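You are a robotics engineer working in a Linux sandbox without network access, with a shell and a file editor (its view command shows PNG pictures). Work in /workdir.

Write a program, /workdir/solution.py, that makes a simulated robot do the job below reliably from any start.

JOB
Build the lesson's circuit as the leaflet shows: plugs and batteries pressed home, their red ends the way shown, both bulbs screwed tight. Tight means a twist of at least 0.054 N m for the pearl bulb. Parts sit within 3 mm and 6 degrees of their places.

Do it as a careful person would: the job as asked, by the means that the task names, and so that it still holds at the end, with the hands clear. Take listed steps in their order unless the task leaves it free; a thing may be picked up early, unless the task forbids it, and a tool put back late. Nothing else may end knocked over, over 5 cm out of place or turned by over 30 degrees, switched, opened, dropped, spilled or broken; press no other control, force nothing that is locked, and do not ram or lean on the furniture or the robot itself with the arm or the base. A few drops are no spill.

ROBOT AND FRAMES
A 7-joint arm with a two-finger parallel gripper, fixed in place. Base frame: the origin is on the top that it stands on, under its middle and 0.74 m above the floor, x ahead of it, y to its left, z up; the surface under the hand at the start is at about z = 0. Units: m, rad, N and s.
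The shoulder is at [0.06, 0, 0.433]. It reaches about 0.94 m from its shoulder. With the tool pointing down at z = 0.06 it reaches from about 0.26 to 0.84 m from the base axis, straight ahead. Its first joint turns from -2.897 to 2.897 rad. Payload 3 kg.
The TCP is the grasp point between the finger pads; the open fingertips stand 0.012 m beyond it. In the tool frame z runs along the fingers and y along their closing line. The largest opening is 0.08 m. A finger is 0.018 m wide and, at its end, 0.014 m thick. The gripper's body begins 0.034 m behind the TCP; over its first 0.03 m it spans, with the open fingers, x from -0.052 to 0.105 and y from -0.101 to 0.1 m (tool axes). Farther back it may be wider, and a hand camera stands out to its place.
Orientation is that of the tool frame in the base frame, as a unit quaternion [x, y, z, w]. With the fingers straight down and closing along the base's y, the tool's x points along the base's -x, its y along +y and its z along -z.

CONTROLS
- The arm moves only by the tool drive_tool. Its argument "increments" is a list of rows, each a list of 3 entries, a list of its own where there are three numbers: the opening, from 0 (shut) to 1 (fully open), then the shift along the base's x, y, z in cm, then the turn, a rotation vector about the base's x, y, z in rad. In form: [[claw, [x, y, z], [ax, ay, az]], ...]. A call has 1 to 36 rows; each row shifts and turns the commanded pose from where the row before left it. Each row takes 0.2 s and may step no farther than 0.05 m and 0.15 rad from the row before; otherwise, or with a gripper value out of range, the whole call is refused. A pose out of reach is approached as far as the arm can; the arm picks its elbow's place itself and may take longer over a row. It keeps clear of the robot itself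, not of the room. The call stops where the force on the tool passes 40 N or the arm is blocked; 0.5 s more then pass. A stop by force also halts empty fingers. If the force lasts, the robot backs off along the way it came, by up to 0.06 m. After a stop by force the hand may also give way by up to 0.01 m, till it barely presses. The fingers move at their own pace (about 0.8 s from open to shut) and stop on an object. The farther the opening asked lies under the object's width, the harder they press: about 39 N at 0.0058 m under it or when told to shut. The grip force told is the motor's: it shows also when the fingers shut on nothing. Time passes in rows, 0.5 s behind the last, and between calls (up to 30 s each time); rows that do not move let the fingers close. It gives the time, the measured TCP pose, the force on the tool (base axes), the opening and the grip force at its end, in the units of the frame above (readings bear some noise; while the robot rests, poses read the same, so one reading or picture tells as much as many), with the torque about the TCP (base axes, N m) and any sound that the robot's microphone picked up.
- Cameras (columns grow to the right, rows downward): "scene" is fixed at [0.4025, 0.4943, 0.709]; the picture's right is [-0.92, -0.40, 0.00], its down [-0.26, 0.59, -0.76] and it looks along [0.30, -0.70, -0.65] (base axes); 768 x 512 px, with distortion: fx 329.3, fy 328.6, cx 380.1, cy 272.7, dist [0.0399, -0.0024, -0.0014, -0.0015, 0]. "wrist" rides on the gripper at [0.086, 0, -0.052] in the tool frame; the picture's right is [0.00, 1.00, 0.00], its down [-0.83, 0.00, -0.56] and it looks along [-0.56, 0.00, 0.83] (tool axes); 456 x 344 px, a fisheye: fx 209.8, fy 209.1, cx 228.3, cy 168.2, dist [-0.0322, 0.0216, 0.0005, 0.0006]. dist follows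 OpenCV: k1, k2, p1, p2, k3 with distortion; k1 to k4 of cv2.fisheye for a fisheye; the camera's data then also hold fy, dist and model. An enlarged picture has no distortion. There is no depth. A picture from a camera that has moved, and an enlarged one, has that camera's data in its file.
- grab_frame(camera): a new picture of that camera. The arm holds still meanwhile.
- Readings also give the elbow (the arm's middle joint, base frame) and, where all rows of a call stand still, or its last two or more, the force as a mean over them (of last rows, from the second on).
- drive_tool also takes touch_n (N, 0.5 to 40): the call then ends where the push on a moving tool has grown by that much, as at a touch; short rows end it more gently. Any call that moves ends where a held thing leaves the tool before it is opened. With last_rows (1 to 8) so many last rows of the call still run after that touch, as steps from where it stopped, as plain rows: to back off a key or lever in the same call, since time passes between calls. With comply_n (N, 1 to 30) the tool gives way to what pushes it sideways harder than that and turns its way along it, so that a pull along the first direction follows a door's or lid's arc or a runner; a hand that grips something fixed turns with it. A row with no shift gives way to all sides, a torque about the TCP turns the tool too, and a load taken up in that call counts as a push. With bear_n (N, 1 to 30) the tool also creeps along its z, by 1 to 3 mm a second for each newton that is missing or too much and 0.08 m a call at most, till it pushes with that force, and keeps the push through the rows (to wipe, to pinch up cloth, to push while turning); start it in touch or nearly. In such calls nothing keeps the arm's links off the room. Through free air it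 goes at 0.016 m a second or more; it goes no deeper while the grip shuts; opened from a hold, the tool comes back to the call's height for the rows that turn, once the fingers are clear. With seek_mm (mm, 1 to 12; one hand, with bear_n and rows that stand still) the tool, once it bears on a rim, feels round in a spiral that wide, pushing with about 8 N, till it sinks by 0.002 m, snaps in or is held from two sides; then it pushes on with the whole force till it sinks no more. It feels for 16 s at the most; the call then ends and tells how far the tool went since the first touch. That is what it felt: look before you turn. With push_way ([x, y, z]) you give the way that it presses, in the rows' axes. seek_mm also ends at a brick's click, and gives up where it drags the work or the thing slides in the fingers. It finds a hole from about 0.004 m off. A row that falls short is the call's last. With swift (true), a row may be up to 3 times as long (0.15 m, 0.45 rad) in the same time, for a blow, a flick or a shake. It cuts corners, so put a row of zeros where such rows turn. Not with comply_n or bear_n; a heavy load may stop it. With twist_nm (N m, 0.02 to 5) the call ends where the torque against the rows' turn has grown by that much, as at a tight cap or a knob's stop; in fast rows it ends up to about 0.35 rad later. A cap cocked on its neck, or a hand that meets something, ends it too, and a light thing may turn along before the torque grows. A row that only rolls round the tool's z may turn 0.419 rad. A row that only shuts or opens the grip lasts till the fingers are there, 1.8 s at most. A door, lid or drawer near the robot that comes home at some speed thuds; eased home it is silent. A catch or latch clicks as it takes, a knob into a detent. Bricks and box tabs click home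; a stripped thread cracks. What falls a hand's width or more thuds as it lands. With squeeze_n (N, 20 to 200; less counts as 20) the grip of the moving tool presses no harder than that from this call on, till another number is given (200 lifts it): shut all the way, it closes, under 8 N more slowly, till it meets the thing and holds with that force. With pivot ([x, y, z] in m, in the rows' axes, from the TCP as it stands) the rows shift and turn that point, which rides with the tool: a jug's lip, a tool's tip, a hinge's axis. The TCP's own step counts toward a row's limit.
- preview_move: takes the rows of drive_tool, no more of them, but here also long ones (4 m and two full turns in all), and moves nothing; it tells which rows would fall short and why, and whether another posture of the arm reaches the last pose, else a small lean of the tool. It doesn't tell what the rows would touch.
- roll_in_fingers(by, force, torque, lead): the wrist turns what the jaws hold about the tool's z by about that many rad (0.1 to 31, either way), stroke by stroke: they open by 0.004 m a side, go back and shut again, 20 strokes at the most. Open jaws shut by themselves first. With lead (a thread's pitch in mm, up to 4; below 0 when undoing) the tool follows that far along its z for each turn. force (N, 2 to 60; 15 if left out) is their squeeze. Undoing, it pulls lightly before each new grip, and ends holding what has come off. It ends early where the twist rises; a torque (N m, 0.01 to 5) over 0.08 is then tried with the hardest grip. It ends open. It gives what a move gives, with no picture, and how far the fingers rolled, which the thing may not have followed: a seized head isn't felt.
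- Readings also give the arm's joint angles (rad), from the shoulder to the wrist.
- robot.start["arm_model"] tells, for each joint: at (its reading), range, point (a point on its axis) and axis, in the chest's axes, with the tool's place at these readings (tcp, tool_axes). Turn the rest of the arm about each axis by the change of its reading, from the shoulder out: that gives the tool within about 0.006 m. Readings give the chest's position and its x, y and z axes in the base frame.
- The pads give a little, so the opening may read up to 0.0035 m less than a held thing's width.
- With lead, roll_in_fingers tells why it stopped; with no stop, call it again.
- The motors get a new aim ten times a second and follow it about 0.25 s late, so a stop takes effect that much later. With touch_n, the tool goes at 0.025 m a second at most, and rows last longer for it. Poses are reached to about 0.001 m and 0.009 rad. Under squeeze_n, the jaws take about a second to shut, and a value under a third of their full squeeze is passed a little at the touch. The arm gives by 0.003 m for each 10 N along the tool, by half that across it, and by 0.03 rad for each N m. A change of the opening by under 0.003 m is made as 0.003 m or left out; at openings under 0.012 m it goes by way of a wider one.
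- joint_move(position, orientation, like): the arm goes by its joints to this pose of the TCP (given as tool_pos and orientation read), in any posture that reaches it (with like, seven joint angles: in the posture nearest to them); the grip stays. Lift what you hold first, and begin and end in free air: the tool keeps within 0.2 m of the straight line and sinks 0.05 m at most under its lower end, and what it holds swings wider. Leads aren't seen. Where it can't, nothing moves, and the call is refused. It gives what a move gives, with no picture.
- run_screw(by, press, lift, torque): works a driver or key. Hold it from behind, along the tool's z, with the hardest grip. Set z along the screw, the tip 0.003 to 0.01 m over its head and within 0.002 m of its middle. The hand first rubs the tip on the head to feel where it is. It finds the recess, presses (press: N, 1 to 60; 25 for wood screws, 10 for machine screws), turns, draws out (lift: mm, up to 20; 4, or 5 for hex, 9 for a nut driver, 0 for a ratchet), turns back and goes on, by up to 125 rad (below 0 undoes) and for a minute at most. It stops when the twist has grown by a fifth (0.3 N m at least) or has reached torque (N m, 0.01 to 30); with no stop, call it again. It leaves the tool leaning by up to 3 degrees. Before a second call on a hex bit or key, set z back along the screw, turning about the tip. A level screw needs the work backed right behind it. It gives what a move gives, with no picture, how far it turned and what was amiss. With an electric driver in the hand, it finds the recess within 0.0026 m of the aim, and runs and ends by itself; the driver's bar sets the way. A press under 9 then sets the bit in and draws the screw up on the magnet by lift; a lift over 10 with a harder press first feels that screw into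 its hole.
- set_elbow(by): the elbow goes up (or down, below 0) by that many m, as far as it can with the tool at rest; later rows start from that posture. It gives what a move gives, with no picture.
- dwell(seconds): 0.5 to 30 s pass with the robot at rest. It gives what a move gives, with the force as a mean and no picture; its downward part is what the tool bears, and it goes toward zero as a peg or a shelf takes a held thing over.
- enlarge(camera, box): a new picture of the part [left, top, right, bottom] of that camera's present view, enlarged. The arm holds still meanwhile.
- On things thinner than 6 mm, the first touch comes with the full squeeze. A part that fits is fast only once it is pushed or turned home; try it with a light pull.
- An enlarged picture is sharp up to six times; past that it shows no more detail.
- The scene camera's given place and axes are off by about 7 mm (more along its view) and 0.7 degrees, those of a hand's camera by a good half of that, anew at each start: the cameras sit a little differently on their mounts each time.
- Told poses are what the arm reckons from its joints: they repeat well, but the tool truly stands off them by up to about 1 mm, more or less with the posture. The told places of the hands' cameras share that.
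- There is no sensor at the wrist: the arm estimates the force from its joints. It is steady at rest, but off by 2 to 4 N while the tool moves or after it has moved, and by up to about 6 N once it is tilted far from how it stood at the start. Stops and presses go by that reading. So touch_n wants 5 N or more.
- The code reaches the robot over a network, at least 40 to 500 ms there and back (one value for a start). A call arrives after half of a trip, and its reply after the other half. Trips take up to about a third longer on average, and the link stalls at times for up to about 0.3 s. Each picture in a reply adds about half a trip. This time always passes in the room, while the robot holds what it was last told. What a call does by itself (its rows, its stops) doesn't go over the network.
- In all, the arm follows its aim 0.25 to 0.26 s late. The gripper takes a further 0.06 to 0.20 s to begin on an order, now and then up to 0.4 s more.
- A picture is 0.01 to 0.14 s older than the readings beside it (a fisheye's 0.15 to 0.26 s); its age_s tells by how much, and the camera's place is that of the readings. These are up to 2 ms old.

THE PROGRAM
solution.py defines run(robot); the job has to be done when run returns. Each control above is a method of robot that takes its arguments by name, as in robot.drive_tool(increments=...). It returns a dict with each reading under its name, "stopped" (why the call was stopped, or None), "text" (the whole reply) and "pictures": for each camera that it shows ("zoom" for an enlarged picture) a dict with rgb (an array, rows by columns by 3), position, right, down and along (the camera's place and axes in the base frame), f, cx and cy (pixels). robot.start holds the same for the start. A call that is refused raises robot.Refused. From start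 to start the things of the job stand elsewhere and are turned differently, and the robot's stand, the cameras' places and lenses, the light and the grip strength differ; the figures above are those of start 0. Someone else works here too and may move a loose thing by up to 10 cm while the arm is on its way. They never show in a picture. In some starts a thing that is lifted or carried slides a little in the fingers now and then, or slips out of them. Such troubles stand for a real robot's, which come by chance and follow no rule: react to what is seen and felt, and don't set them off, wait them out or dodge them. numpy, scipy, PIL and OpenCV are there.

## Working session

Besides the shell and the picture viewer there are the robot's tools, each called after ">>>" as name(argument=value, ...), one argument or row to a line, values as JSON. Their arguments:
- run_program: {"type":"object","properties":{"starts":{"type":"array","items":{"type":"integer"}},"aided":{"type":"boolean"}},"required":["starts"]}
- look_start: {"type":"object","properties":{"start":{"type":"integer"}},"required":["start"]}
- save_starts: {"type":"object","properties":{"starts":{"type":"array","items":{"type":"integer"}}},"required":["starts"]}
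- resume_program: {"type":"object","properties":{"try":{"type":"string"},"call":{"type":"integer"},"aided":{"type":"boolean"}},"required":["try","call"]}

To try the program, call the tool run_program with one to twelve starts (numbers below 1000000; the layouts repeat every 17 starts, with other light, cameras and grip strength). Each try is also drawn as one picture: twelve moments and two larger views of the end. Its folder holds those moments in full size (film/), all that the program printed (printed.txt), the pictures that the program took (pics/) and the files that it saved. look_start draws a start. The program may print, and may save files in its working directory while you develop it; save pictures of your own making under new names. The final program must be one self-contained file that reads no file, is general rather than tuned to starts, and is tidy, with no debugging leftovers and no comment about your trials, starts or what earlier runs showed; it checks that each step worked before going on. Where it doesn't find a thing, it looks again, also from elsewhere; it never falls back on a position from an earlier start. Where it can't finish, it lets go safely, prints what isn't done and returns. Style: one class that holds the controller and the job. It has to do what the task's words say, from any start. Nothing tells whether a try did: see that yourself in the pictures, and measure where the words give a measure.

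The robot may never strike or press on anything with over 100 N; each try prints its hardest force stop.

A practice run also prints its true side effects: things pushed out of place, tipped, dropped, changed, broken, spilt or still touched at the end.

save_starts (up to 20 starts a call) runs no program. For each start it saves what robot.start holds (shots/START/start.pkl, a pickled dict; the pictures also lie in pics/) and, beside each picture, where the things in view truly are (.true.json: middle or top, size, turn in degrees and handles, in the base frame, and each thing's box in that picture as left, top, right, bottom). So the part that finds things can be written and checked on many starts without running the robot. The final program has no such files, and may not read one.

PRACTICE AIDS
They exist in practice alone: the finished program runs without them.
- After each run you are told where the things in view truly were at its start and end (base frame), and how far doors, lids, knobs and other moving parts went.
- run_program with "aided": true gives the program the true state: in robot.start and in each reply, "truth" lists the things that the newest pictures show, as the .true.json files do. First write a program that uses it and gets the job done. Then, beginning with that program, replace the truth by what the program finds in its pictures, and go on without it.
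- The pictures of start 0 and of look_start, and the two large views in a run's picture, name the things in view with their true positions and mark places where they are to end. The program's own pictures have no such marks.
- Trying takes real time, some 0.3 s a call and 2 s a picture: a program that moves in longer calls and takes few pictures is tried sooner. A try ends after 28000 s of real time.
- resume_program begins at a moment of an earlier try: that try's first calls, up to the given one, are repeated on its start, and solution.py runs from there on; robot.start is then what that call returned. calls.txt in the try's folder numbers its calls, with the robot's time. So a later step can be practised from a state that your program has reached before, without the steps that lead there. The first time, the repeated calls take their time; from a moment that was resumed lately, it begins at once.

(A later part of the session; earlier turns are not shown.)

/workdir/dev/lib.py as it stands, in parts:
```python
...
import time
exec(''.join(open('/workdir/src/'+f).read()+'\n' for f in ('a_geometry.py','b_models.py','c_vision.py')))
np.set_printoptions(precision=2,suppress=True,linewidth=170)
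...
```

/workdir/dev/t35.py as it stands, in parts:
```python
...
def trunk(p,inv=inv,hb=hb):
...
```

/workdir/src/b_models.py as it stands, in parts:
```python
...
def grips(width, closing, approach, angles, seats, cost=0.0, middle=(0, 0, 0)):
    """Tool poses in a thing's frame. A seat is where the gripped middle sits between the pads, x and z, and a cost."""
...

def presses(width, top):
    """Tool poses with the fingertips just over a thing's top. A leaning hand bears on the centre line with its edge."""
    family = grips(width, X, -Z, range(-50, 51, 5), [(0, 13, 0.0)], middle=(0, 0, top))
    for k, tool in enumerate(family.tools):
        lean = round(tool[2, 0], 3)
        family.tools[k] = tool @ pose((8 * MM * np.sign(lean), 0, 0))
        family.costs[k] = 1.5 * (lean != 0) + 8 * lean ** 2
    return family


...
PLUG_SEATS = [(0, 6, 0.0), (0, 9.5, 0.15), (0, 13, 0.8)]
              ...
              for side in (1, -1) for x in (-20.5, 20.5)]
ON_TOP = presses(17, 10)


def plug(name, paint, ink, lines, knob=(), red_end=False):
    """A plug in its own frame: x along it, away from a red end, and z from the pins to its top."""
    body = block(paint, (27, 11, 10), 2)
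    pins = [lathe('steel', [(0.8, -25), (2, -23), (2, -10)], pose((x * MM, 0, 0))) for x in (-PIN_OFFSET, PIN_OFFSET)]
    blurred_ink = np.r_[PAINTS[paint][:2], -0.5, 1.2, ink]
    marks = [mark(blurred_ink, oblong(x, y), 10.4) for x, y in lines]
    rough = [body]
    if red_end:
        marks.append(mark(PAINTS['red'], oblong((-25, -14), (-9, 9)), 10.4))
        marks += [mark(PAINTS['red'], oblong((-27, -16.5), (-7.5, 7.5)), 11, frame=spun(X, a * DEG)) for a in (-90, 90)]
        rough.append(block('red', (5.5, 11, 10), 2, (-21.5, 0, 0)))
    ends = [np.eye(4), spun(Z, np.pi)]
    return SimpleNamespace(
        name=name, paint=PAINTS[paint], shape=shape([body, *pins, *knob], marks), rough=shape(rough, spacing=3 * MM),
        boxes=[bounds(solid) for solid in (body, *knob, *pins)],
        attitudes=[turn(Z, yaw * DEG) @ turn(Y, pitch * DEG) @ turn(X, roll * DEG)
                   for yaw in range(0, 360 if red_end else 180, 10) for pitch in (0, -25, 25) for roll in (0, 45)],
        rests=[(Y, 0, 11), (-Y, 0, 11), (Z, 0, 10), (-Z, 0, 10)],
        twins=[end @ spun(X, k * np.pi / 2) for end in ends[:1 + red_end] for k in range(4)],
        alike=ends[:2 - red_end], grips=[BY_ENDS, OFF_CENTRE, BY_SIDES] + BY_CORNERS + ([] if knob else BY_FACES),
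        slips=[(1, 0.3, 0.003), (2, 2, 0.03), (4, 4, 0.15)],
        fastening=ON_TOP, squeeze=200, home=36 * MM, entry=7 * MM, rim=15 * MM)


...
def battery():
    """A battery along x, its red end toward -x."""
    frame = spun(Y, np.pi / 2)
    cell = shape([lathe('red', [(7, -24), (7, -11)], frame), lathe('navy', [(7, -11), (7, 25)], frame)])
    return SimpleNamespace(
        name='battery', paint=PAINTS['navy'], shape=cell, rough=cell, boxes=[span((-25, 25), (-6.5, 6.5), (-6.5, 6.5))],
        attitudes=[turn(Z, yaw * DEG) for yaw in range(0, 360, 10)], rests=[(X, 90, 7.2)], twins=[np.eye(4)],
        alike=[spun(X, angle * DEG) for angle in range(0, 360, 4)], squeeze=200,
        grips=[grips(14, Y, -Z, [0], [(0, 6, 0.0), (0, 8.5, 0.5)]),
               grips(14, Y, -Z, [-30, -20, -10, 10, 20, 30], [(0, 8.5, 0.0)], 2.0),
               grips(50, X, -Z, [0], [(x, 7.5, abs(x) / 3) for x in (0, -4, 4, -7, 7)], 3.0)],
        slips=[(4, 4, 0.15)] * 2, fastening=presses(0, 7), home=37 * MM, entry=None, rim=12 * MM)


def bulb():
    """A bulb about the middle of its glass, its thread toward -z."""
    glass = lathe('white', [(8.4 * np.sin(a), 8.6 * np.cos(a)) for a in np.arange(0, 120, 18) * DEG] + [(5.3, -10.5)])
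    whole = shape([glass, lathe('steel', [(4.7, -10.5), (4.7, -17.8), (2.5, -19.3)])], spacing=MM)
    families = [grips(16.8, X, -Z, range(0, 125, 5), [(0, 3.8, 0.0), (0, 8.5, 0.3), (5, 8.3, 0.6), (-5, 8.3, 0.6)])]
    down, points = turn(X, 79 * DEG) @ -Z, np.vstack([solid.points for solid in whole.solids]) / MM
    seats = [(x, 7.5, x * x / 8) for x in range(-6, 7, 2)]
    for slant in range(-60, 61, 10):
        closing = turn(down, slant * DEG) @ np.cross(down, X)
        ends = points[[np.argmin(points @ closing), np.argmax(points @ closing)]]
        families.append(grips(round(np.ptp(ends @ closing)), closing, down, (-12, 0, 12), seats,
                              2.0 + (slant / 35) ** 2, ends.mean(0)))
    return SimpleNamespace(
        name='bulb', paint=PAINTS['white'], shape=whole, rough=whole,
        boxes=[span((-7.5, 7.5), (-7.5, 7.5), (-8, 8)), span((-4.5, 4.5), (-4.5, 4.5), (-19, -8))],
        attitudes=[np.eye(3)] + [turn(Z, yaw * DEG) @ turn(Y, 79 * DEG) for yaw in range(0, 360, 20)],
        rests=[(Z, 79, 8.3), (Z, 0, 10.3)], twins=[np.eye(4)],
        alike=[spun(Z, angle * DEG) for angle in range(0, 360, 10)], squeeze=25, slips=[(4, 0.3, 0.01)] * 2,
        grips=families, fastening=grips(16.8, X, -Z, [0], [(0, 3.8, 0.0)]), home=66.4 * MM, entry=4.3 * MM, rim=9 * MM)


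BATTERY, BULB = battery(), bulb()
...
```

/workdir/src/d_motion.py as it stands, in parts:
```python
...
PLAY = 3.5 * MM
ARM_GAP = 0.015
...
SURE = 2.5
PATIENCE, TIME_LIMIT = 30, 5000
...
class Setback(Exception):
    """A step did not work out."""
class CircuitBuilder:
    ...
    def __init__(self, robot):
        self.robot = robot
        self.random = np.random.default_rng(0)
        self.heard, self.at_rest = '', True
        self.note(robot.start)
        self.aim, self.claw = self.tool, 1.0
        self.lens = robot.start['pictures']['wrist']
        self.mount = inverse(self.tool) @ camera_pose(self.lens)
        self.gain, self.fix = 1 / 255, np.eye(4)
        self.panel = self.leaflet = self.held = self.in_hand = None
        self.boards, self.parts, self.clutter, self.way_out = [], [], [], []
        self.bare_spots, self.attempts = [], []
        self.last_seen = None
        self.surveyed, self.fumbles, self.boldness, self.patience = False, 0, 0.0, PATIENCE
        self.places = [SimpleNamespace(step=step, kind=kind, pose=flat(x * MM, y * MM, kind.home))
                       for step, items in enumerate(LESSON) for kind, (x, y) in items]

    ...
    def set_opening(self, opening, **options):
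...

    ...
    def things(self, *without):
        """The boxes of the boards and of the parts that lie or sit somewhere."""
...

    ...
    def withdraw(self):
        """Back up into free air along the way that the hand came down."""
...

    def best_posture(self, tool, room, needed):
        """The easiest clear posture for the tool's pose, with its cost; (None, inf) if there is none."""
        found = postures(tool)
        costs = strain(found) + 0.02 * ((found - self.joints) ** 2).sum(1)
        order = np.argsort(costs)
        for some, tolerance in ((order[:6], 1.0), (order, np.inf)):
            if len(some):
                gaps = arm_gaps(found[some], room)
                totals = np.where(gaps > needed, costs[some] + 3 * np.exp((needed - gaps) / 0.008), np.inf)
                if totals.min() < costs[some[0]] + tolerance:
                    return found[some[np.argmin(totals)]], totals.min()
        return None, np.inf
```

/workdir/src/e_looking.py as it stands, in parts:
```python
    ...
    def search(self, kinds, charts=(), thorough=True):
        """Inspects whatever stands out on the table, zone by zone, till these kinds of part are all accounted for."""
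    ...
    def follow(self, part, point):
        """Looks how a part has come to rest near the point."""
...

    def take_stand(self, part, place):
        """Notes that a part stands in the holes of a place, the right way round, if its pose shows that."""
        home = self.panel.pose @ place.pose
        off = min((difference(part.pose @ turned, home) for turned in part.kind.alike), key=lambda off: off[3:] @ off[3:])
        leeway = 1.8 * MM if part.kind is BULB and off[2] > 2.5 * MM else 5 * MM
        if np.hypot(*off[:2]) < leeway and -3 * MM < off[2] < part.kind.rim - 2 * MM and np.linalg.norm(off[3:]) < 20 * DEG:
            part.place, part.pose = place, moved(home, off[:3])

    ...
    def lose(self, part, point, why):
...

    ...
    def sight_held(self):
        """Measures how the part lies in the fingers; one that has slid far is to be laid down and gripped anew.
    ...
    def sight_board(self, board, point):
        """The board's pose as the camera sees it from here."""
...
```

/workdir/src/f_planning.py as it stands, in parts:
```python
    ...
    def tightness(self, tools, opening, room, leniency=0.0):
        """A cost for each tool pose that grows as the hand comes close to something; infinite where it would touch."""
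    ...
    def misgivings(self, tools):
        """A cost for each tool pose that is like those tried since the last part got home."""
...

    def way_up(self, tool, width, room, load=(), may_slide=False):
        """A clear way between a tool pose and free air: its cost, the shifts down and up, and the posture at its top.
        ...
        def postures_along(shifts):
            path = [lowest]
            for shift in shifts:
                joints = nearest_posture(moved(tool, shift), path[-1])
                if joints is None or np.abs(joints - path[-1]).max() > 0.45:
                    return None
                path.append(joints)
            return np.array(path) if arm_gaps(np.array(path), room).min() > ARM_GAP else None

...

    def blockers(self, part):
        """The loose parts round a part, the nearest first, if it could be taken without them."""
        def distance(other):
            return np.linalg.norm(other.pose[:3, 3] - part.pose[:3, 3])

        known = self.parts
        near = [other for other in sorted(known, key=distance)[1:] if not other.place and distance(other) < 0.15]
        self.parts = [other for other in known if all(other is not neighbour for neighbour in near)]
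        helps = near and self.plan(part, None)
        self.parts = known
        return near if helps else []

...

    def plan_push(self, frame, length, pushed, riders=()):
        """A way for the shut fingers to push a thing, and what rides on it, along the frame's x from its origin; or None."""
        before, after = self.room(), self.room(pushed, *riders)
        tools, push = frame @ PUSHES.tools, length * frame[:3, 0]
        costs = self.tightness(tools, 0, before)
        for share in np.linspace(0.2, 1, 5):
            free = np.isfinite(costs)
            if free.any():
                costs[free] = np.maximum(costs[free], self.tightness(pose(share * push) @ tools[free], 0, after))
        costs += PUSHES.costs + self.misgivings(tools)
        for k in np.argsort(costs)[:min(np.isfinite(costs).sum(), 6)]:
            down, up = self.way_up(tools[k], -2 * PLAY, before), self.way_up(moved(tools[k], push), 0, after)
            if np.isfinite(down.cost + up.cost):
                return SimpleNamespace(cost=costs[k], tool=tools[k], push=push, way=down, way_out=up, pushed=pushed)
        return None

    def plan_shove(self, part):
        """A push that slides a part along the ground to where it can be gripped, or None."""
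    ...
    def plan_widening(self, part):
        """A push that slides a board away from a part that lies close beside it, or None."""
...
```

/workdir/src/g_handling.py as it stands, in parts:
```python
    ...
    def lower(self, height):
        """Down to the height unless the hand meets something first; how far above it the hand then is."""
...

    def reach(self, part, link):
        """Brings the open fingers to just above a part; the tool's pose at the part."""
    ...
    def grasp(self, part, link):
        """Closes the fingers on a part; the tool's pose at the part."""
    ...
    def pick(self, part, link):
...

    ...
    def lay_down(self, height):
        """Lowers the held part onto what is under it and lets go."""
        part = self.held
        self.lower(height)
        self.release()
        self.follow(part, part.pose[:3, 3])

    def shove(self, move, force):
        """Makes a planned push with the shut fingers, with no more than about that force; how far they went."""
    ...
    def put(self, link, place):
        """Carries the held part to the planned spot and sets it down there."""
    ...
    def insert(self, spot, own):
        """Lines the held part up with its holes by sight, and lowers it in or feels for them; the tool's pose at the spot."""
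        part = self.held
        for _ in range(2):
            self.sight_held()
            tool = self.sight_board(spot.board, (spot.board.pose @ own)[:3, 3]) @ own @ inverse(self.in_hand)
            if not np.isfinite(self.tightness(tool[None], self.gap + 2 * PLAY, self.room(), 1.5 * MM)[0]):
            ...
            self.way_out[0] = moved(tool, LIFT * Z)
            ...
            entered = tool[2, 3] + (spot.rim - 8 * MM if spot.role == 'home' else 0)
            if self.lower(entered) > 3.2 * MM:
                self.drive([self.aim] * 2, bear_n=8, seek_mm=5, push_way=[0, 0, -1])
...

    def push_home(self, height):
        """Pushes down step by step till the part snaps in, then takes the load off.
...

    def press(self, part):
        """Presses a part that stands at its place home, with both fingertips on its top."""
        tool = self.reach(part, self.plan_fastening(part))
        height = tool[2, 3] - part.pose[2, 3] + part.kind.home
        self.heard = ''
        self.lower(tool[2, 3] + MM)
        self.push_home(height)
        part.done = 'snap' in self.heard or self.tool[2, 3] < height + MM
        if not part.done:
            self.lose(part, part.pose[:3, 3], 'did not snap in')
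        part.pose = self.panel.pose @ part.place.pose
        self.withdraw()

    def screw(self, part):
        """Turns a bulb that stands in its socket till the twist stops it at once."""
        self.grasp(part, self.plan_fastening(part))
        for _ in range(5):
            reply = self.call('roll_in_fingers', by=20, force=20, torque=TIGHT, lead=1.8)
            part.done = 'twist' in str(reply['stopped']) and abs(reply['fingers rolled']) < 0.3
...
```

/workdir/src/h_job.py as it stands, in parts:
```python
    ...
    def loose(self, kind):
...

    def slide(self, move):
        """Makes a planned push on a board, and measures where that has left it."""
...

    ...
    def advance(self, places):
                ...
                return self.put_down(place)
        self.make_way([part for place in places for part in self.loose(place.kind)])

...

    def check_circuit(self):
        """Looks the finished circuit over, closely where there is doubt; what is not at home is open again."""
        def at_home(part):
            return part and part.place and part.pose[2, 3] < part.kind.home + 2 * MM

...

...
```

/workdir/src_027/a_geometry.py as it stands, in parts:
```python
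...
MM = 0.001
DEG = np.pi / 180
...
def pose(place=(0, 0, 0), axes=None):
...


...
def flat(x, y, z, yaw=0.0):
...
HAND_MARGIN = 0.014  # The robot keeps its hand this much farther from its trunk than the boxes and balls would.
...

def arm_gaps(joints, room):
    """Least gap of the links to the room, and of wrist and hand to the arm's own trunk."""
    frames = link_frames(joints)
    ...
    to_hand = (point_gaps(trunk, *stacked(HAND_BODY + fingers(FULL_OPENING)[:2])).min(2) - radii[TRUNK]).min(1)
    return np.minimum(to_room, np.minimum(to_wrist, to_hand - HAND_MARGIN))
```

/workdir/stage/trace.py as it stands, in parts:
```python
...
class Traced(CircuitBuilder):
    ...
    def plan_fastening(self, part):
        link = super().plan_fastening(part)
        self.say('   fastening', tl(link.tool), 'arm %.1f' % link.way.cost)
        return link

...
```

```bash
cd /workdir/runs; python - <<'E'
import glob,re
for f in sorted(glob.glob('02[479]_*/trace.txt')):
    role=None;ag=None
    for ln in open(f):
        if ' PUT ' in ln: role=ln.split()[3:5]
        if ' board agree' in ln: ag=ln.split('agree')[1].strip()
        m=re.search(r'drive_tool z.*gap \S+ (.*)\[([^\]]+)\]',ln)
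        if m and m.group(2).strip(): print(f[:12],role,ag[:60],'|',m.group(1)[:50],m.group(2))
E
python - <<'E'
import glob,collections
d=collections.defaultdict(list)
for f in sorted(glob.glob('/workdir/runs/02[79]_*/trace.txt')):
    for ln in open(f):
        if ' PUT ' in ln: role=ln.split()[3:5]
        if ' board agree' in ln: d[(role[0],role[1][0],int(role[1][1:])//10*10)].append(float(ln.split('agree')[1].split()[0]))
import numpy as np
for k in sorted(d): print(k,len(d[k]),np.percentile(d[k],[0,10,50]).round(2))
E
```

```text
024_start10/ ['home', 'v0'] 0.63 n 231 moved [ 0.6 -0.2 -0.1 -0.2 -0.5  0.1] | stopped in row 2: it sank and bears again, or is h -1.6  1.  -9.9
024_start10/ ['home', 'v0'] 0.75 n 82 moved [ 0.1 -0.4 -0.2 -0.1 -0.3  0.6] | stopped in row 2: it sank and bears again, or is h  0.3  0.1 -4.9
024_start12/ ['home', '^0'] 0.78 n 254 moved [-0.   0.2 -0.2  0.7 -0.1  0.3] | stopped in row 2: it sank and bears again, or is h -0.6 -0.6 -5.7
024_start12/ ['home', 'v0'] 0.79 n 224 moved [ 0.   0.2 -0.   0.4 -0.5 -0.9] | stopped in row 2: it sank and bears again, or is h -0.3  0.3 -5.6
024_start12/ ['home', '^5'] 0.94 n 118 moved [ 0.  -0.1 -0.2  0.1 -0.4 -0.6] | stopped in row 2: it sank and bears again, or is h -1.5  0.6 -0.1
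024_start12/ ['home', '^5'] 0.90 n 124 moved [-0.2  0.1 -0.1  0.  -0.4  0.3] | stopped in row 2: it sank and bears again, or is h -0.1  0.2 -5.1
024_start12/ ['home', 'v0'] 0.91 n 182 moved [-0.2  0.5  0.1  0.7  0.3  0.5] | stopped in row 2: it sank and bears again, or is h  0.4 -0.1 -6. 
024_start12/ ['home', 'v8'] 0.85 n 167 moved [ 0.1  0.2  0.   0.2 -0.3  0.6] | stopped in row 2: it sank and bears again, or is h -0.6  0.7 -6.1
024_start13/ ['entry', 'v0'] 0.91 n 180 moved [-0.3 -0.3 -0.   0.1 -0.1 -0.6] | stopped in row 2: the force on the tool passed its -2.6  3.3 -0.1
024_start13/ ['home', 'v0'] 0.74 n 214 moved [ 0.2  0.1 -0.3  0.1 -1.3  0.5] | stopped in row 2: it sank and bears again, or is h  0.1 -0.4 -5.1
024_start13/ ['entry', '^47'] 0.84 n 156 moved [ 0.2 -0.  -0.4  0.1  0.  -0.5] | stopped in row 2: it sank and bears again, or is h  4.9 -0.3 -3.1
024_start13/ ['home', 'v4'] 0.94 n 282 moved [-0.   0.3 -0.1  0.2 -0.5  0.9] | stopped in row 2: it sank and bears again, or is h -0.3 -0.4 -5. 
024_start13/ ['home', 'v8'] 0.85 n 129 moved [ 0.1  0.1 -0.   0.5 -0.3  0.1] | stopped in row 2: it sank and bears again, or is h -0.5  0.6 -8.4
024_start14/ ['entry', '^48'] 0.99 n 64 moved [ 0.1 -0.1 -0.   0.   0.  -0.2] | stopped in row 2: it sank and bears again, or is h  1.8 -1.5 -5.1
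024_start15/ ['entry', '^50'] 0.96 n 69 moved [ 0.  -0.  -0.2 -0.2 -0.1  0.1] | stopped in row 2: it sank and bears again, or is h  0.1  0.2 -5.5
024_start16/ ['entry', 'v0'] 0.56 n 255 moved [-0.1 -0.1 -0.6  0.5 -1.1 -0.5] | stopped in row 2: it sank and bears again, or is h  0.1 -0.2 -4.9
024_start16/ ['home', 'v0'] 0.67 n 206 moved [-0.1  0.  -0.4 -0.2 -1.2  0.2] | stopped in row 2: it sank and bears again, or is h  -1.9  -0.8 -10.3
024_start16/ ['home', 'v0'] 0.88 n 173 moved [-0.4 -0.2 -0.2  0.6  0.2  0.8] | stopped in row 2: it sank and bears again, or is h -0.1 -0.4 -5.2
024_start16/ ['home', 'v30'] 0.90 n 2063 moved [-0.2 -0.5  0.1 -0.6  0.6  1.1] | stopped in row 2: it sank and bears again, or is h  1.8  0.6 -9.8
024_start16/ ['entry', '^60'] 0.96 n 80 moved [ 0.2  0.1 -0.3 -0.3 -0.4  0.1] | stopped in row 2: it sank and bears again, or is h -0.2  0.  -5.6
024_start2/t ['entry', 'v34'] 0.85 n 139 moved [ 0.4 -0.3 -0.1 -0.1  0.5  1. ] | stopped in row 2: the force on the tool passed its -2.3  3.3 -0.3
024_start2/t ['entry', 'v34'] 0.83 n 148 moved [ 0.4 -0.4 -0.2  0.1  0.4  1. ] | stopped in row 2: the force on the tool passed its -3.4  3.  -0.1
024_start2/t ['entry', 'v45'] 0.80 n 1766 moved [ 0.  -0.5 -0.1  0.3  0.9  0.3] | stopped in row 2: the force on the tool passed its -2.1  3.7 -0.3
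024_start2/t ['home', 'v0'] 0.82 n 95 moved [-0.1 -0.3 -0.1 -0.5  0.1  0.3] | stopped in row 2: it sank and bears again, or is h  0.2 -0.3 -5.3
024_start2/t ['home', '^4'] 0.79 n 140 moved [ 0.  -0.1  0.  -0.4  0.1  0.3] | stopped in row 2: it sank and bears again, or is h -0.1  0.1 -5.1
024_start2/t ['home', 'v0'] 0.74 n 85 moved [ 0.1  0.  -0.1  0.2  0.1  0.1] | stopped in row 2: it sank and bears again, or is h  0.4 -0.6 -5.2
024_start2/t ['home', 'v10'] 0.86 n 297 moved [ 0.1 -0.2  0.2 -0.6  0.5  0.2] | stopped in row 2: it sank and bears again, or is h -0.2  0.3 -7.6
024_start6/t ['entry', 'v44'] 0.63 n 188 moved [ 0.1 -0.2 -0.   1.3 -0.6 -0.4] | stopped in row 2: it sank and bears again, or is h -0.1 -0.6 -8.3
024_start6/t ['entry', '^47'] 0.96 n 65 moved [-0.5 -0.5  0.1 -0.2  0.1  0.8] | stopped in row 2: it sank and bears again, or is h  2.  -1.1 -7.5
024_start8/t ['home', 'v0'] 0.58 n 268 moved [ 0.5  0.  -0.7 -1.1  1.   0. ] | stopped in row 2: it sank and bears again, or is h -0.3 -0.1 -5.2
024_start8/t ['home', '^5'] 0.70 n 270 moved [ 0.2  0.4 -0.4 -0.3 -0.  -0. ] | stopped in row 2: it sank and bears again, or is h -0.3  0.2 -5.2
024_start8/t ['home', 'v0'] 0.88 n 194 moved [ 0.3  0.3 -0.2 -0.3 -0.2 -0.5] | stopped in row 2: it sank and bears again, or is h -0.1 -0.7 -5.6
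024_start8/t ['home', 'v0'] 0.74 n 82 moved [ 0.   0.  -0.4 -0.4 -0.2 -0.6] | stopped in row 2: it sank and bears again, or is h -0.1  0.5 -5.2
024_start8/t ['entry', '^49'] 0.96 n 63 moved [ 0.6 -0.6 -0.2 -0.1 -0.2  1. ] | stopped in row 2: it sank and bears again, or is h -0.2  0.6 -5.5
024_start8/t ['home', 'v0'] 0.81 n 146 moved [ 0.   0.2 -0.1 -0.6  0.2 -0.1] | stopped in row 2: it sank and bears again, or is h -0.3 -0.1 -4.9
024_start9/t ['home', 'v0'] 0.94 n 142 moved [-0.1 -0.1 -0.2 -0.   0.2  0.4] | stopped in row 2: it sank and bears again, or is h -0.2  0.  -5.5
024_start9/t ['entry', '^54'] 0.98 n 68 moved [ 0.4  0.4 -0.1 -0.  -0.1 -0.8] | stopped in row 2: it sank and bears again, or is h  0.2 -0.2 -5.1
024_start9/t ['entry', '^44'] 0.96 n 61 moved [-0.5  0.1  0.   0.  -0.1 -0.7] | stopped in row 2: it sank and bears again, or is h  0.4 -0.4 -5.1
027_start17/ ['home', 'v0'] 0.71 n 212 moved [-0.1  0.1 -0.2 -1.  -1.3 -0.1] | stopped in row 2: it sank and bears again, or is h -0.9  1.3 -9.7
027_start17/ ['home', '^0'] 0.71 n 257 moved [-0.1  0.1 -0.3 -0.8 -0.8  0.5] | stopped in row 2: it sank and bears again, or is h  0.9 -0.5 -5.9
027_start18/ ['home', 'v0'] 0.94 n 145 moved [-0.1 -0.   0.  -0.2  0.   0.2] | stopped in row 2: it sank and bears again, or is h -0.3  0.2 -5.8
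027_start18/ ['home', '^0'] 0.83 n 125 moved [ 0.2  0.2 -0.1 -0.2 -0.1 -0.6] | stopped in row 2: it sank and bears again, or is h  0.1 -0.6 -5.5
027_start18/ ['entry', '^45'] 0.99 n 61 moved [-0.2  0.   0.  -0.  -0.  -0.7] | stopped in row 2: it sank and bears again, or is h  0.3  0.  -5.2
027_start19/ ['entry', 'v0'] 0.90 n 174 moved [-0.3  0.4 -0.1  0.1  0.3  1.1] | stopped in row 2: it sank and bears again, or is h -0.6  0.1 -5. 
027_start19/ ['entry', 'v0'] 0.90 n 174 moved [ 0.5  0.   0.   0.2 -0.1  0.5] | stopped in row 2: it sank and bears again, or is h -1.2 -0.3 -9.8
027_start19/ ['home', 'v0'] 0.95 n 199 moved [-0.5  0.6 -0.2  0.6  0.3  1.3] | stopped in row 2: it sank and bears again, or is h  0.2  0.1 -5.6
027_start19/ ['entry', 'v34'] 0.97 n 1193 moved [ 0.4  0.3 -0.1  0.1  0.8  1.7] | stopped in row 2: it sank and bears again, or is h  -1.5  -0.5 -10. 
027_start19/ ['entry', '^44'] 0.98 n 62 moved [ 0.1 -0.1  0.   0.   0.   1.4] | stopped in row 2: it sank and bears again, or is h  0.7  0.1 -5.5
027_start19/ ['home', 'v8'] 0.84 n 135 moved [-0.   0.6 -0.2  0.4  0.   1. ] | stopped in row 2: it sank and bears again, or is h -0.7  0.9 -5.3
027_start20/ ['home', '^0'] 0.73 n 189 moved [ 0.2 -0.1 -0.2  0.1  0.   0.8] | stopped in row 2: it sank and bears again, or is h  0.  -0.5 -5. 
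027_start20/ ['home', '^0'] 0.81 n 134 moved [-0.1 -0.  -0.1 -0.   0.2  0.2] | stopped in row 2: it sank and bears again, or is h  0.1 -0.1 -5.1
027_start21/ ['home', '^0'] 0.60 n 242 moved [ 0.7 -0.1 -0.7 -0.7  0.3  0.5] | stopped in row 2: it sank and bears again, or is h  0.  0. -5.
027_start21/ ['home', '^0'] 0.72 n 207 moved [ 0.4  0.7 -0.4 -0.3 -0.1  0.6] | stopped in row 2: it sank and bears again, or is h  0.1 -0.2 -5.1
027_start21/ ['home', 'v0'] 0.91 n 107 moved [ 0.5  0.1 -0.7  0.2  0.2  0.6] | stopped in row 2: it sank and bears again, or is h  0.2 -0.4 -5.3
027_start21/ ['home', '^0'] 0.91 n 201 moved [ 0.2 -0.4 -0.4 -0.1  0.7  1. ] | stopped in row 2: it sank and bears again, or is h  0.4  0.  -5.3
027_start21/ ['home', '^0'] 0.64 n 74 moved [ 0.5  0.3 -0.3  0.2 -0.3 -0.3] | stopped in row 2: it sank and bears again, or is h  0.2  0.3 -5.2
027_start22/ ['home', 'v0'] 0.93 n 199 moved [ 0.6  0.  -0.4  0.3  0.2  0.6] | stopped in row 2: it sank and bears again, or is h  0.2 -2.4 -5.1
027_start22/ ['home', 'v29'] 0.89 n 476 moved [ 0.7 -1.2 -0.1  0.3  1.4 -5.1] | stopped in row 2: it sank and bears again, or is h  2.1 -1.3 -9.7
027_start22/ ['home', '^4'] 0.76 n 94 moved [ 0.5 -0.7 -0.5 -0.6  0.1 -1.9] | stopped in row 2: it sank and bears again, or is h  0.5 -2.1 -9.7
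027_start22/ ['home', 'v0'] 0.90 n 147 moved [-0.4 -0.7 -0.3  0.2 -0.2 -4.6] | stopped in row 2: it sank and bears again, or is h  0.3  0.  -4.7
027_start22/ ['entry', '^45'] 0.95 n 61 moved [ 0.1 -0.1 -0.  -0.1  0.1 -4.7] | stopped in row 2: it sank and bears again, or is h  0.3 -0.5 -5.2
027_start23/ ['home', 'v0'] 0.73 n 258 moved [-0.2 -0.  -0.3  1.1  0.1  0.6] | stopped in row 2: it sank and bears again, or is h -0.3  0.  -7.8
027_start23/ ['home', 'v0'] 0.91 n 163 moved [-0.2 -0.2 -0.1 -0.1  0.1 -0.5] | stopped in row 2: it sank and bears again, or is h -1.  -0.4 -5.8
027_start23/ ['home', '^0'] 0.71 n 260 moved [-0.4  0.   0.  -0.  -0.  -0.5] | stopped in row 2: it sank and bears again, or is h  0.5  0.4 -5.9
027_start23/ ['home', 'v0'] 0.90 n 173 moved [ 0.1 -0.  -0.2  0.6  0.3 -0.4] | stopped in row 2: it sank and bears again, or is h -0.4 -0.2 -5.2
027_start23/ ['home', 'v0'] 0.84 n 92 moved [-0.3 -0.3 -0.2 -0.3 -0.3 -0.3] | stopped in row 2: it sank and bears again, or is h -0.4 -0.1 -5. 
027_start23/ ['home', '^5'] 0.90 n 148 moved [-0.6  0.   0.1 -0.2  0.1 -0.2] | stopped in row 2: it sank and bears again, or is h -0.1 -0.1 -5. 
027_start23/ ['home', '^9'] 0.52 n 70 moved [-0.  -0.1  0.1 -0.2  0.   0.3] | stopped in row 2: it sank and bears again, or is h -1.4 -0.3 -5.2
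027_start24/ ['home', '^0'] 0.74 n 239 moved [ 0.1  0.2 -0.2  0.4 -0.3 -0.3] | stopped in row 2: it sank and bears again, or is h -0.2 -0.3 -5.2
027_start24/ ['home', 'v0'] 0.81 n 88 moved [-0.  -0.1 -0.2 -0.1 -0.  -0.2] | stopped in row 2: the force on the tool passed its  0.3 -1.1  0.8
027_start24/ ['home', 'v0'] 0.81 n 89 moved [ 0.  -0.  -0.3 -0.2 -0.2 -0.3] | stopped in row 2: it sank and bears again, or is h  0.2 -0.3 -5.2
027_start24/ ['home', 'v0'] 0.87 n 174 moved [-0.  -0.1  0.1 -0.1  0.1  0.2] | stopped in row 2: it sank and bears again, or is h -0.3  0.2 -4.9
027_start24/ ['home', 'v7'] 0.84 n 175 moved [ 0.1  0.3  0.1 -0.2  0.   0.3] | stopped in row 2: it sank and bears again, or is h  0.   1.4 -9.8
027_start24/ ['home', 'v4'] 0.77 n 183 moved [ 0.   0.1  0.   0.1 -0.  -0.5] | stopped in row 2: it sank and bears again, or is h -0.1  0.  -4.6
027_start26/ ['home', '^4'] 0.92 n 121 moved [ 0.1  0.2 -0.4  0.  -0.2  0.1] | stopped in row 2: it sank and bears again, or is h -0.1 -0.3 -5.2
027_start26/ ['home', 'v7'] 0.84 n 136 moved [ 0.3  0.   0.1  0.5 -0.4 -0.2] | stopped in row 2: it sank and bears again, or is h -0.2  0.6 -5.9
027_start28/ ['home', '^0'] 0.69 n 256 moved [-0.1 -0.1 -0.7  0.4 -0.8  0.2] | stopped in row 2: it sank and bears again, or is h  0.8 -0.4 -5.8
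027_start28/ ['home', 'v5'] 0.76 n 91 moved [-0.2  0.2 -0.4  0.4 -0.6  0.2] | stopped in row 2: it sank and bears again, or is h -0.5 -0.3 -4.7
027_start28/ ['home', '^4'] 0.72 n 65 moved [ 0.   0.1 -0.1  0.3 -0.1  0.5] | stopped in row 2: it sank and bears again, or is h  0.9 -0.8 -6.8
027_start29/ ['home', '^0'] 0.89 n 148 moved [ 0.2  0.4 -0.   0.3  0.3  0.1] | stopped in row 2: it sank and bears again, or is h -0.6 -0.5 -8. 
027_start29/ ['home', 'v0'] 0.73 n 205 moved [ 0.1  0.5 -0.4  0.2 -1.   0.1] | stopped in row 2: it sank and bears again, or is h  0.4 -0.6 -5.4
027_start29/ ['entry', 'v34'] 0.94 n 1264 moved [ 0.5 -0.1 -0.   0.1  0.5  1. ] | stopped in row 2: it sank and bears again, or is h -0.3 -0.3 -5.2
027_start29/ ['home', 'v0'] 0.80 n 85 moved [-0.1  0.  -0.3  0.4 -0.4  0.4] | stopped in row 2: it sank and bears again, or is h  0.1 -0.5 -5.5
027_start29/ ['home', '^0'] 0.88 n 124 moved [ 0.2  0.1 -0.3  0.1 -0.2  0.6] | stopped in row 2: it sank and bears again, or is h  0.  -0.5 -5.5
029_start31/ ['home', '^0'] 0.63 n 262 moved [-0.  -0.1 -0.5 -0.3  0.3  0.3] | stopped in row 2: it sank and bears again, or is h -0.7 -0.6 -5.3
029_start31/ ['home', 'v0'] 0.90 n 191 moved [-0.3 -0.5 -0.2 -0.2  0.2 -0.1] | stopped in row 2: it sank and bears again, or is h  0.6 -2.6 -5. 
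029_start31/ ['home', 'v1'] 0.81 n 151 moved [ 0.1  0.5 -0.2  0.1 -0.3  0.8] | stopped in row 2: it sank and bears again, or is h -0.2  1.3 -6.2
029_start32/ ['entry', 'v44'] 0.95 n 1745 moved [-0.3  0.5  0.1  1.6 -0.1 -0.3] | stopped in row 2: it sank and bears again, or is h -0.2  0.2 -5.2
029_start32/ ['home', 'v4'] 0.83 n 128 moved [-0.1  0.1 -0.1  0.3 -0.7 -0.4] | stopped in row 2: it sank and bears again, or is h -0.2  0.3 -4.4
029_start33/ ['entry', '^0'] 0.61 n 254 moved [ 0.2  0.1 -0.3 -0.2 -0.5 -0.1] | stopped in row 2: it sank and bears again, or is h  0.1 -0.4 -4.5
029_start33/ ['home', 'v0'] 0.95 n 193 moved [ 0.1  0.2 -0.1  0.5  0.3  0.4] | stopped in row 2: it sank and bears again, or is h -0.2  0.2 -5.1
029_start33/ ['home', '^0'] 0.94 n 176 moved [ 0.2 -0.2 -0.3 -0.1  0.3  0.7] | stopped in row 2: it sank and bears again, or is h -0.1  0.2 -5.4
029_start33/ ['home', 'v29'] 0.92 n 365 moved [ 0.3  0.  -0.2  0.   1.2  1.1] | stopped in row 2: it sank and bears again, or is h  1.4  0.8 -9.9
029_start33/ ['home', 'v8'] 0.84 n 103 moved [ 0.2  0.   0.1  0.1 -0.2 -0.1] | stopped in row 2: it sank and bears again, or is h  0.6  1.1 -9.7
029_start35/ ['entry', 'v0'] 0.90 n 170 moved [ 0.4 -0.1 -0.  -0.3  0.   0.9] | stopped in row 2: it sank and bears again, or is h -0.3 -0.6 -5.2
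029_start35/ ['home', 'v0'] 0.74 n 194 moved [-0.2 -1.  -0.6  0.2 -1.9 -3.1] | stopped in row 2: it sank and bears again, or is h -0.2 -0.5 -5. 
029_start35/ ['home', '^4'] 0.83 n 128 moved [ 0.1 -0.2 -0.4  0.1 -1.3 -2.5] | stopped in row 2: it sank and bears again, or is h -1.9  0.7 -9.8
029_start35/ ['entry', '^45'] 0.98 n 60 moved [-1.5  0.5 -0.   0.1 -0.3 -4.6] | stopped in row 2: it sank and bears again, or is h  2.  -0.4 -6.6
029_start35/ ['entry', 'v40'] 0.51 n 116 moved [ 0.1  0.6 -0.3  0.2 -0.2 -0.4] | stopped in row 2: it sank and bears again, or is h -1.1 -2.  -2.2
029_start35/ ['home', 'v8'] 0.75 n 130 moved [-0.7  0.3 -0.3  0.3  0.1  1.5] | stopped in row 2: it sank and bears again, or is h -0.8 -0.3 -6.6
029_start35/ ['home', 'v8'] 0.76 n 138 moved [-1.4  0.3 -0.4  0.6 -0.3  0.3] | stopped in row 2: it sank and bears again, or is h -0.9 -0.8 -5.5
029_start36/ ['entry', '^0'] 0.89 n 172 moved [-0.3  0.4 -0.1  0.1  0.2  0.9] | stopped in row 2: it sank and bears again, or is h  0.2  0.2 -5.6
029_start36/ ['entry', 'v44'] 0.88 n 1701 moved [-0.6 -0.4 -0.2  0.5  3.4 -3.9] | stopped in row 2: it sank and bears again, or is h  0.2 -0.8 -8.7
029_start36/ ['home', '^0'] 0.79 n 84 moved [-0.  -0.4 -0.1  0.  -0.1 -0.1] | stopped in row 2: it sank and bears again, or is h -0.2 -0.2 -5.1
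029_start36/ ['entry', '^54'] 0.97 n 71 moved [-0.1 -0.5 -0.2 -0.3 -0.2  1.1] | stopped in row 2: it sank and bears again, or is h -0.5  0.2 -5.3
029_start36/ ['home', 'v7'] 0.84 n 145 moved [ 0.7 -0.1  0.2  0.3 -0.6 -1. ] | stopped in row 2: it sank and bears again, or is h -0.4  1.2 -6.2
029_start38/ ['home', 'v0'] 0.74 n 222 moved [ 0.6  0.3 -0.3  0.2  0.   0.2] | stopped in row 2: it sank and bears again, or is h -0.5  0.7 -5.5
029_start38/ ['home', 'v0'] 0.59 n 238 moved [-0.4 -0.1 -0.6 -0.6 -0.1 -0.3] | stopped in row 2: it sank and bears again, or is h  0.5  0.1 -5. 
029_start38/ ['home', '^4'] 0.82 n 87 moved [ 0.1  0.3 -0.4 -0.2 -0.4 -1.4] | stopped in row 2: it sank and bears again, or is h  0.2 -0.3 -5.2
029_start38/ ['home', '^5'] 0.92 n 123 moved [ 0.   0.1 -0.2 -0.3 -0.1 -1. ] | stopped in row 2: it sank and bears again, or is h  0.3  0.  -5. 
029_start39/ ['entry', 'v0'] 0.91 n 170 moved [-0.2  0.  -0.   0.1  0.   1. ] | stopped in row 2: it sank and bears again, or is h  0.   0.  -5.2
029_start39/ ['rack', '^59'] 0.85 n 70 moved [-0.8 -0.2 -0.3 -0.4 -0.1  1.8] | stopped in row 2: it sank and bears again, or is h   3.   -3.3 -14.8
029_start39/ ['home', '^4'] 0.91 n 122 moved [-0.2 -0.2 -0.2 -0.3 -0.4  0.3] | stopped in row 2: it sank and bears again, or is h  0.  -0.1 -5.1
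029_start40/ ['home', 'v9'] 0.79 n 230 moved [ 0.  -0.2 -0.5  0.2 -0.9  0.1] | stopped in row 2: it sank and bears again, or is h  0.1 -0.7 -5.3
029_start40/ ['home', 'v0'] 0.82 n 197 moved [-0.1 -0.2 -0.3  0.3 -0.8  1.2] | stopped in row 2: it sank and bears again, or is h  0.7 -0.5 -5.7
029_start40/ ['home', '^0'] 0.75 n 76 moved [ 0.1 -0.1 -0.1  0.4  0.   1.3] | stopped in row 2: it sank and bears again, or is h -0.8  0.  -5.2
029_start40/ ['home', 'v4'] 0.79 n 122 moved [-0.1 -0.1 -0.   0.5 -0.2 -0.2] | stopped in row 2: it sank and bears again, or is h -0.7  1.1 -5.7
029_start42/ ['home', 'v0'] 0.93 n 196 moved [ 0.4 -0.2 -0.2 -0.5  0.4  0.6] | stopped in row 2: it sank and bears again, or is h -0.5 -0.1 -5.2
029_start42/ ['home', '^0'] 0.82 n 91 moved [ 0.   0.5 -0.4 -0.7 -0.1 -1.8] | stopped in row 2: it sank and bears again, or is h -0.3  0.2 -5. 
029_start42/ ['home', 'v0'] 0.86 n 177 moved [ 0.6  0.5 -0.  -0.4 -0.1 -1.3] | stopped in row 2: it sank and bears again, or is h  0.5 -0.9 -9.3
029_start42/ ['home', 'v3'] 0.81 n 135 moved [-0.   0.4 -0.2 -0.5  0.5  0.3] | stopped in row 2: it sank and bears again, or is h  1.2  0.7 -7.4
029_start44/ ['home', 'v0'] 0.95 n 101 moved [-0.5  0.1 -0.5  0.1 -0.2  0.4] | stopped in row 2: it sank and bears again, or is h -0.5  0.1 -5.1
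029_start45/ ['entry', '^0'] 0.65 n 240 moved [ 0.5  0.  -0.3 -0.3 -0.1  0.1] | stopped in row 2: it sank and bears again, or is h  1.2 -1.8 -5.1
029_start45/ ['entry', 'v34'] 0.87 n 1193 moved [-0.1  0.5 -0.   1.3  1.   0.7] | stopped in row 2: it sank and bears again, or is h  2.6 -1.  -8.1
029_start45/ ['home', '^1'] 0.90 n 119 moved [ 0.1  0.2 -0.2  0.1 -0.2  0.3] | stopped in row 2: it sank and bears again, or is h -0.2 -0.7 -5.8
029_start45/ ['home', '^0'] 0.91 n 176 moved [ 0.1  0.1 -0.2  0.1  0.2  1. ] | stopped in row 2: it sank and bears again, or is h  1.5  0.4 -9.9
029_start45/ ['home', '^0'] 0.88 n 154 moved [-0.   0.1 -0.   0.3 -0.2  0.5] | stopped in row 2: it sank and bears again, or is h  1.1 -0.4 -9.5
029_start45/ ['home', '^0'] 0.95 n 156 moved [ 0.1 -0.1 -0.1  0.1  0.3 -0.1] | stopped in row 2: it sank and bears again, or is h  1.1 -1.3 -5.4
029_start45/ ['home', '^5'] 0.90 n 133 moved [ 0.5 -0.3 -0.2 -0.3 -0.2  1.1] | stopped in row 2: it sank and bears again, or is h -0.1 -0.1 -5. 
029_start45/ ['home', 'v0'] 0.87 n 137 moved [ 0.3 -0.5 -0.1 -0.1  0.   1.3] | stopped in row 2: it sank and bears again, or is h   2.   -0.3 -10.2
029_start47/ ['entry', 'v0'] 0.89 n 180 moved [-0.   0.  -0.1  0.3  0.  -0. ] | stopped in row 2: it sank and bears again, or is h  0.9 -0.4 -5.5
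029_start47/ ['home', 'v29'] 0.67 n 156 moved [ 0.3  0.6  0.1  0.6 -0.4 -1.2] | stopped in row 2: it sank and bears again, or is h -0.1 -1.  -5.6
029_start47/ ['entry', '^44'] 0.99 n 64 moved [ 0.1  0.3 -0.1  0.1 -0.1  0. ] | stopped in row 2: it sank and bears again, or is h  2.3 -1.1 -5.2
029_start47/ ['home', 'v7'] 0.87 n 146 moved [ 0.3  0.5 -0.1  0.1 -0.1  1.1] | stopped in row 2: it sank and bears again, or is h -0.2  0.7 -6. 
('entry', '^', 0) 13 [0.61 0.66 0.89]
('entry', '^', 30) 2 [0.84 0.84 0.86]
('entry', '^', 40) 26 [0.83 0.89 0.98]
('entry', '^', 50) 16 [0.8  0.82 0.92]
('entry', '^', 60) 4 [0.8  0.81 0.86]
('entry', 'v', 0) 15 [0.79 0.81 0.89]
('entry', 'v', 10) 1 [0.75 0.75 0.75]
('entry', 'v', 30) 19 [0.55 0.6  0.69]
('entry', 'v', 40) 18 [0.45 0.52 0.72]
('home', '^', 0) 97 [0.52 0.67 0.8 ]
('home', '^', 10) 2 [0.86 0.86 0.88]
('home', '^', 20) 2 [0.63 0.65 0.74]
('home', 'v', 0) 117 [0.59 0.73 0.84]
('home', 'v', 10) 3 [0.88 0.89 0.94]
('home', 'v', 20) 4 [0.67 0.73 0.88]
('rack', '^', 0) 1 [0.93 0.93 0.93]
('rack', '^', 40) 10 [0.82 0.85 0.89]
('rack', '^', 50) 18 [0.85 0.86 0.9 ]
('rack', '^', 60) 6 [0.87 0.88 0.9 ]
('rack', 'v', 10) 1 [0.83 0.83 0.83]
('rack', 'v', 20) 1 [0.66 0.66 0.66]
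('rack', 'v', 30) 15 [0.45 0.48 0.68]
('rack', 'v', 40) 17 [0.42 0.51 0.68]
```

```bash
cd /workdir; cp -r src src_029; python - <<'E'
import re
def sub(f,a,b,n=1):
    s=open('src/'+f).read(); assert s.count(a)==n,(f,a,s.count(a)); open('src/'+f,'w').write(s.replace(a,b))
# trunk leeway
sub('a_geometry.py','''def arm_gaps(joints, room):
    """Least gap of the links to the room, and of wrist and hand to the arm's own trunk."""''','''def arm_gaps(joints, room, leeway=0.0):
    """Least gap of the links to the room, and of wrist and hand to the arm's own trunk, with some leeway added there."""''')
sub('a_geometry.py','np.minimum(to_wrist, to_hand - HAND_MARGIN))','np.minimum(to_wrist, to_hand - HAND_MARGIN) + leeway)')
sub('f_planning.py','arm_gaps(np.array(path), room).min() > ARM_GAP','arm_gaps(np.array(path), room, 4 * self.boldness).min() > ARM_GAP')
sub('d_motion.py','gaps = arm_gaps(found[some], room)','gaps = arm_gaps(found[some], room, 4 * self.boldness)')
# blockers
s=open('src/f_planning.py').read()
a=s.index('    def blockers(self, part):'); b=s.index('    def plan_push(')
s=s[:a]+'''    def blockers(self, part, place):
        """The loose parts round the place, or with none round the part, nearest first, if it could be moved without them."""
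        def distance(other):
            return np.linalg.norm((other.pose - (self.panel.pose @ place.pose if place else part.pose))[:3, 3])

        known = self.parts
        near = sorted((other for other in known if other is not part and not other.place and distance(other) < 0.15), key=distance)
        self.parts = [other for other in known if all(other is not neighbour for neighbour in near)]
        helps = near and self.plan(part, place)
        self.parts = known
        return near if helps else []

    def plan_fastening(self, part):
        """The best way to bring the hand onto a part that stands at its place; where that is stiff, its kind's last resort."""
        room, options = self.room(part), []
        turns = part.kind.alike[:18:2] if part.kind is BULB else [np.eye(4)]
        sinking = pose((part.kind.home - part.pose[2, 3]) * Z)
        for family in part.kind.fastenings[-1 if part.place.stiff else 0:]:
            tools = part.pose @ np.array([turned @ tool for turned in turns for tool in family.tools])
            costs = self.tightness(sinking @ tools, family.width + 2 * PLAY, room, self.boldness)
            costs += np.tile(family.costs, len(turns)) + self.misgivings(tools)
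            for k in np.nonzero(np.isfinite(costs))[0]:
                way = self.way_up(tools[k], family.width, room)
                options.append(SimpleNamespace(cost=costs[k] + way.cost, tool=tools[k], width=family.width, way=way,
                                               last_resort=family is part.kind.fastenings[-1]))
        if not any(np.isfinite(option.cost) for option in options):
            self.embolden()
            self.lose(part, part.pose[:3, 3], 'is out of reach')
        return min(options, key=lambda option: option.cost)

    def embolden(self):
        """Lets the hand come a little closer to things and to the trunk, till the next part is home."""
        self.boldness = min(self.boldness + MM, 3 * MM)

'''+s[b:]
open('src/f_planning.py','w').write(s)
sub('d_motion.py',"pose=flat(x * MM, y * MM, kind.home))","pose=flat(x * MM, y * MM, kind.home), stiff=False)")
# models
sub('b_models.py','''ON_TOP = presses(17, 10)
''','''PLUG_FASTENINGS = [grips(54, X, -Z, [angle], PLUG_SEATS[:2], (angle / 22) ** 2) for angle in range(-40, 41, 5)]
''' if False else '''PUSHING_GRIPS = [upright(grips(54, X, -Z, range(-40, 41, 5), PLUG_SEATS[:2])),
                 upright(grips(22, Y, -Z, range(-20, 21, 10), PLUG_SEATS[:2], 0.3))]
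''')
sub('b_models.py','''def presses(width, top):''','''def upright(family):
    """The same grips, at a cost for leaning from the thing's z."""
    family.costs += (np.arccos(np.clip(-family.tools[:, 2, 2], -1, 1)) / (22 * DEG)) ** 2
    return family


def presses(width, top):''')
sub('b_models.py','family.costs[k] = 1.5 * (lean != 0) + 8 * lean ** 2','family.costs[k] = 4 + 1.5 * (lean != 0) + 8 * lean ** 2')
sub('b_models.py','fastening=ON_TOP, squeeze=200, home=36 * MM, entry=7 * MM, rim=15 * MM)','fastenings=PUSHING_GRIPS + [presses(17, 10)], squeeze=200, home=36 * MM, proud=2 * MM, entry=7 * MM, rim=15 * MM)')
sub('b_models.py','fastening=presses(0, 7), home=37 * MM, entry=None','fastenings=[presses(0, 7)], home=37 * MM, proud=2 * MM, entry=None')
sub('b_models.py','grips=families, fastening=grips(16.8, X, -Z, [0], [(0, 3.8, 0.0)]), home=66.4 * MM, entry=4.3 * MM, rim=9 * MM)',
 'grips=families, fastenings=[grips(16.8, X, -Z, [0], [(0, 3.8, 0.0)])],\n        home=66.4 * MM, proud=3.3 * MM, entry=4.3 * MM, rim=9 * MM)')
sub('e_looking.py','part.kind is BULB and off[2] > 2.5 * MM','part.kind is BULB and off[2] > BULB.proud')
sub('h_job.py','part.kind.home + 2 * MM','part.kind.home + part.kind.proud')
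# press
s=open('src/g_handling.py').read()
a=s.index('    def press(self, part):'); b=s.index('    def screw(')
s=s[:a]+'''    def press(self, part):
        """Pushes a part that stands at its place home: in a new grip or, as a last resort, with the fingertips on its top."""
        link = self.plan_fastening(part)
        tool = self.reach(part, link) if link.last_resort else self.grasp(part, link)
        height = tool[2, 3] - part.pose[2, 3] + part.kind.home
        self.heard = ''
        if link.last_resort:
            self.lower(tool[2, 3] + MM)
        self.push_home(height)
        part.done = 'snap' in self.heard or (link.last_resort and self.tool[2, 3] < height + MM)
        self.set_opening(link.width + 2 * PLAY)
        if not part.done:
            part.place.stiff = True
            self.lose(part, part.pose[:3, 3], 'did not snap in')
        part.pose = self.panel.pose @ part.place.pose
        self.withdraw()

'''+s[b:]
open('src/g_handling.py','w').write(s)
sub('g_handling.py','''        part = self.held
        for _ in range(2):
            self.sight_held()''','''        part, board = self.held, spot.board
        may_feel = board is self.panel or np.linalg.norm((board.pose - board.origin)[:2, 3]) < 0.012
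        for _ in range(2):
            self.sight_held()''')
sub('g_handling.py','self.sight_board(spot.board, (spot.board.pose @ own)[:3, 3])','self.sight_board(board, (board.pose @ own)[:3, 3])')
sub('g_handling.py','if self.lower(entered) > 3.2 * MM:','if self.lower(entered) > 3.2 * MM and may_feel:')
sub('g_handling.py','''lowers it in or feels for them; the tool's pose at the spot."""''','''lowers it in or feels for them; the tool's pose at the spot.

        Feeling may drag a light rack along, so it is left out on one that has already strayed.
        """''')
# make_way
s=open('src/h_job.py').read()
a=s.index('        self.make_way([part'); b=s.index('    def check_circuit(')
s=s[:a]+'''        self.make_way([(part, place) for place in places for part in self.loose(place.kind)])

    def make_way(self, stuck):
        """Frees a part or its place: takes a neighbour away, or pushes the part clear, or a board away from it.

        Failing that, it has a fresh look and lets the hand come closer to things.
        """
        for part, place in stuck:
            free = self.plan(part, None)
            for other in self.blockers(part, place if free else None):
                plan = self.plan(other, None)
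                if plan:
                    self.pick(other, plan[1][0])
                    return self.put(plan[1][1], None)
            move = not free and part.conviction > SURE and (self.plan_shove(part) or self.plan_widening(part))
            if move and move.pushed is part:
                return self.follow(part, part.pose[:3, 3] + self.shove(move, 8))
            if move:
                self.slide(move)
                return self.follow(part, part.pose[:3, 3])
        self.patience -= 2 if stuck else PATIENCE // 3
        for part, _ in stuck[:1]:
            self.clutter = []
            if part.conviction > SURE:
                self.embolden()
            self.lose(part, part.pose[:3, 3], 'has no clear way to its place')
        raise Setback('a part was not found')

'''+s[b:]
open('src/h_job.py','w').write(s)
E
grep -n "fastening\b\|ON_TOP" src/*.py stage/trace.py; sed -i "s/self.say('   fastening', tl(link.tool), 'arm %.1f' % link.way.cost)/self.say('   fastening', tl(link.tool), 'w%.0f' % (link.width * 1000), 'top' if link.last_resort else 'grip', 'cost %.1f' % link.cost, 'arm %.1f' % link.way.cost)/" stage/trace.py; ./mk.sh final; cd dev; python names.py
```

```text
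src/f_planning.py:179:    def plan_fastening(self, part):
src/g_handling.py:126:        link = self.plan_fastening(part)
src/g_handling.py:143:        self.grasp(part, self.plan_fastening(part))
stage/trace.py:144:    def plan_fastening(self, part):
stage/trace.py:145:        link = super().plan_fastening(part)
stage/trace.py:146:        self.say('   fastening', tl(link.tool), 'arm %.1f' % link.way.cost)
1960 lines
undefined set()
unused {None, '_', 'run', '__init__'}
self missing set() set unused set()
long [1571]
```

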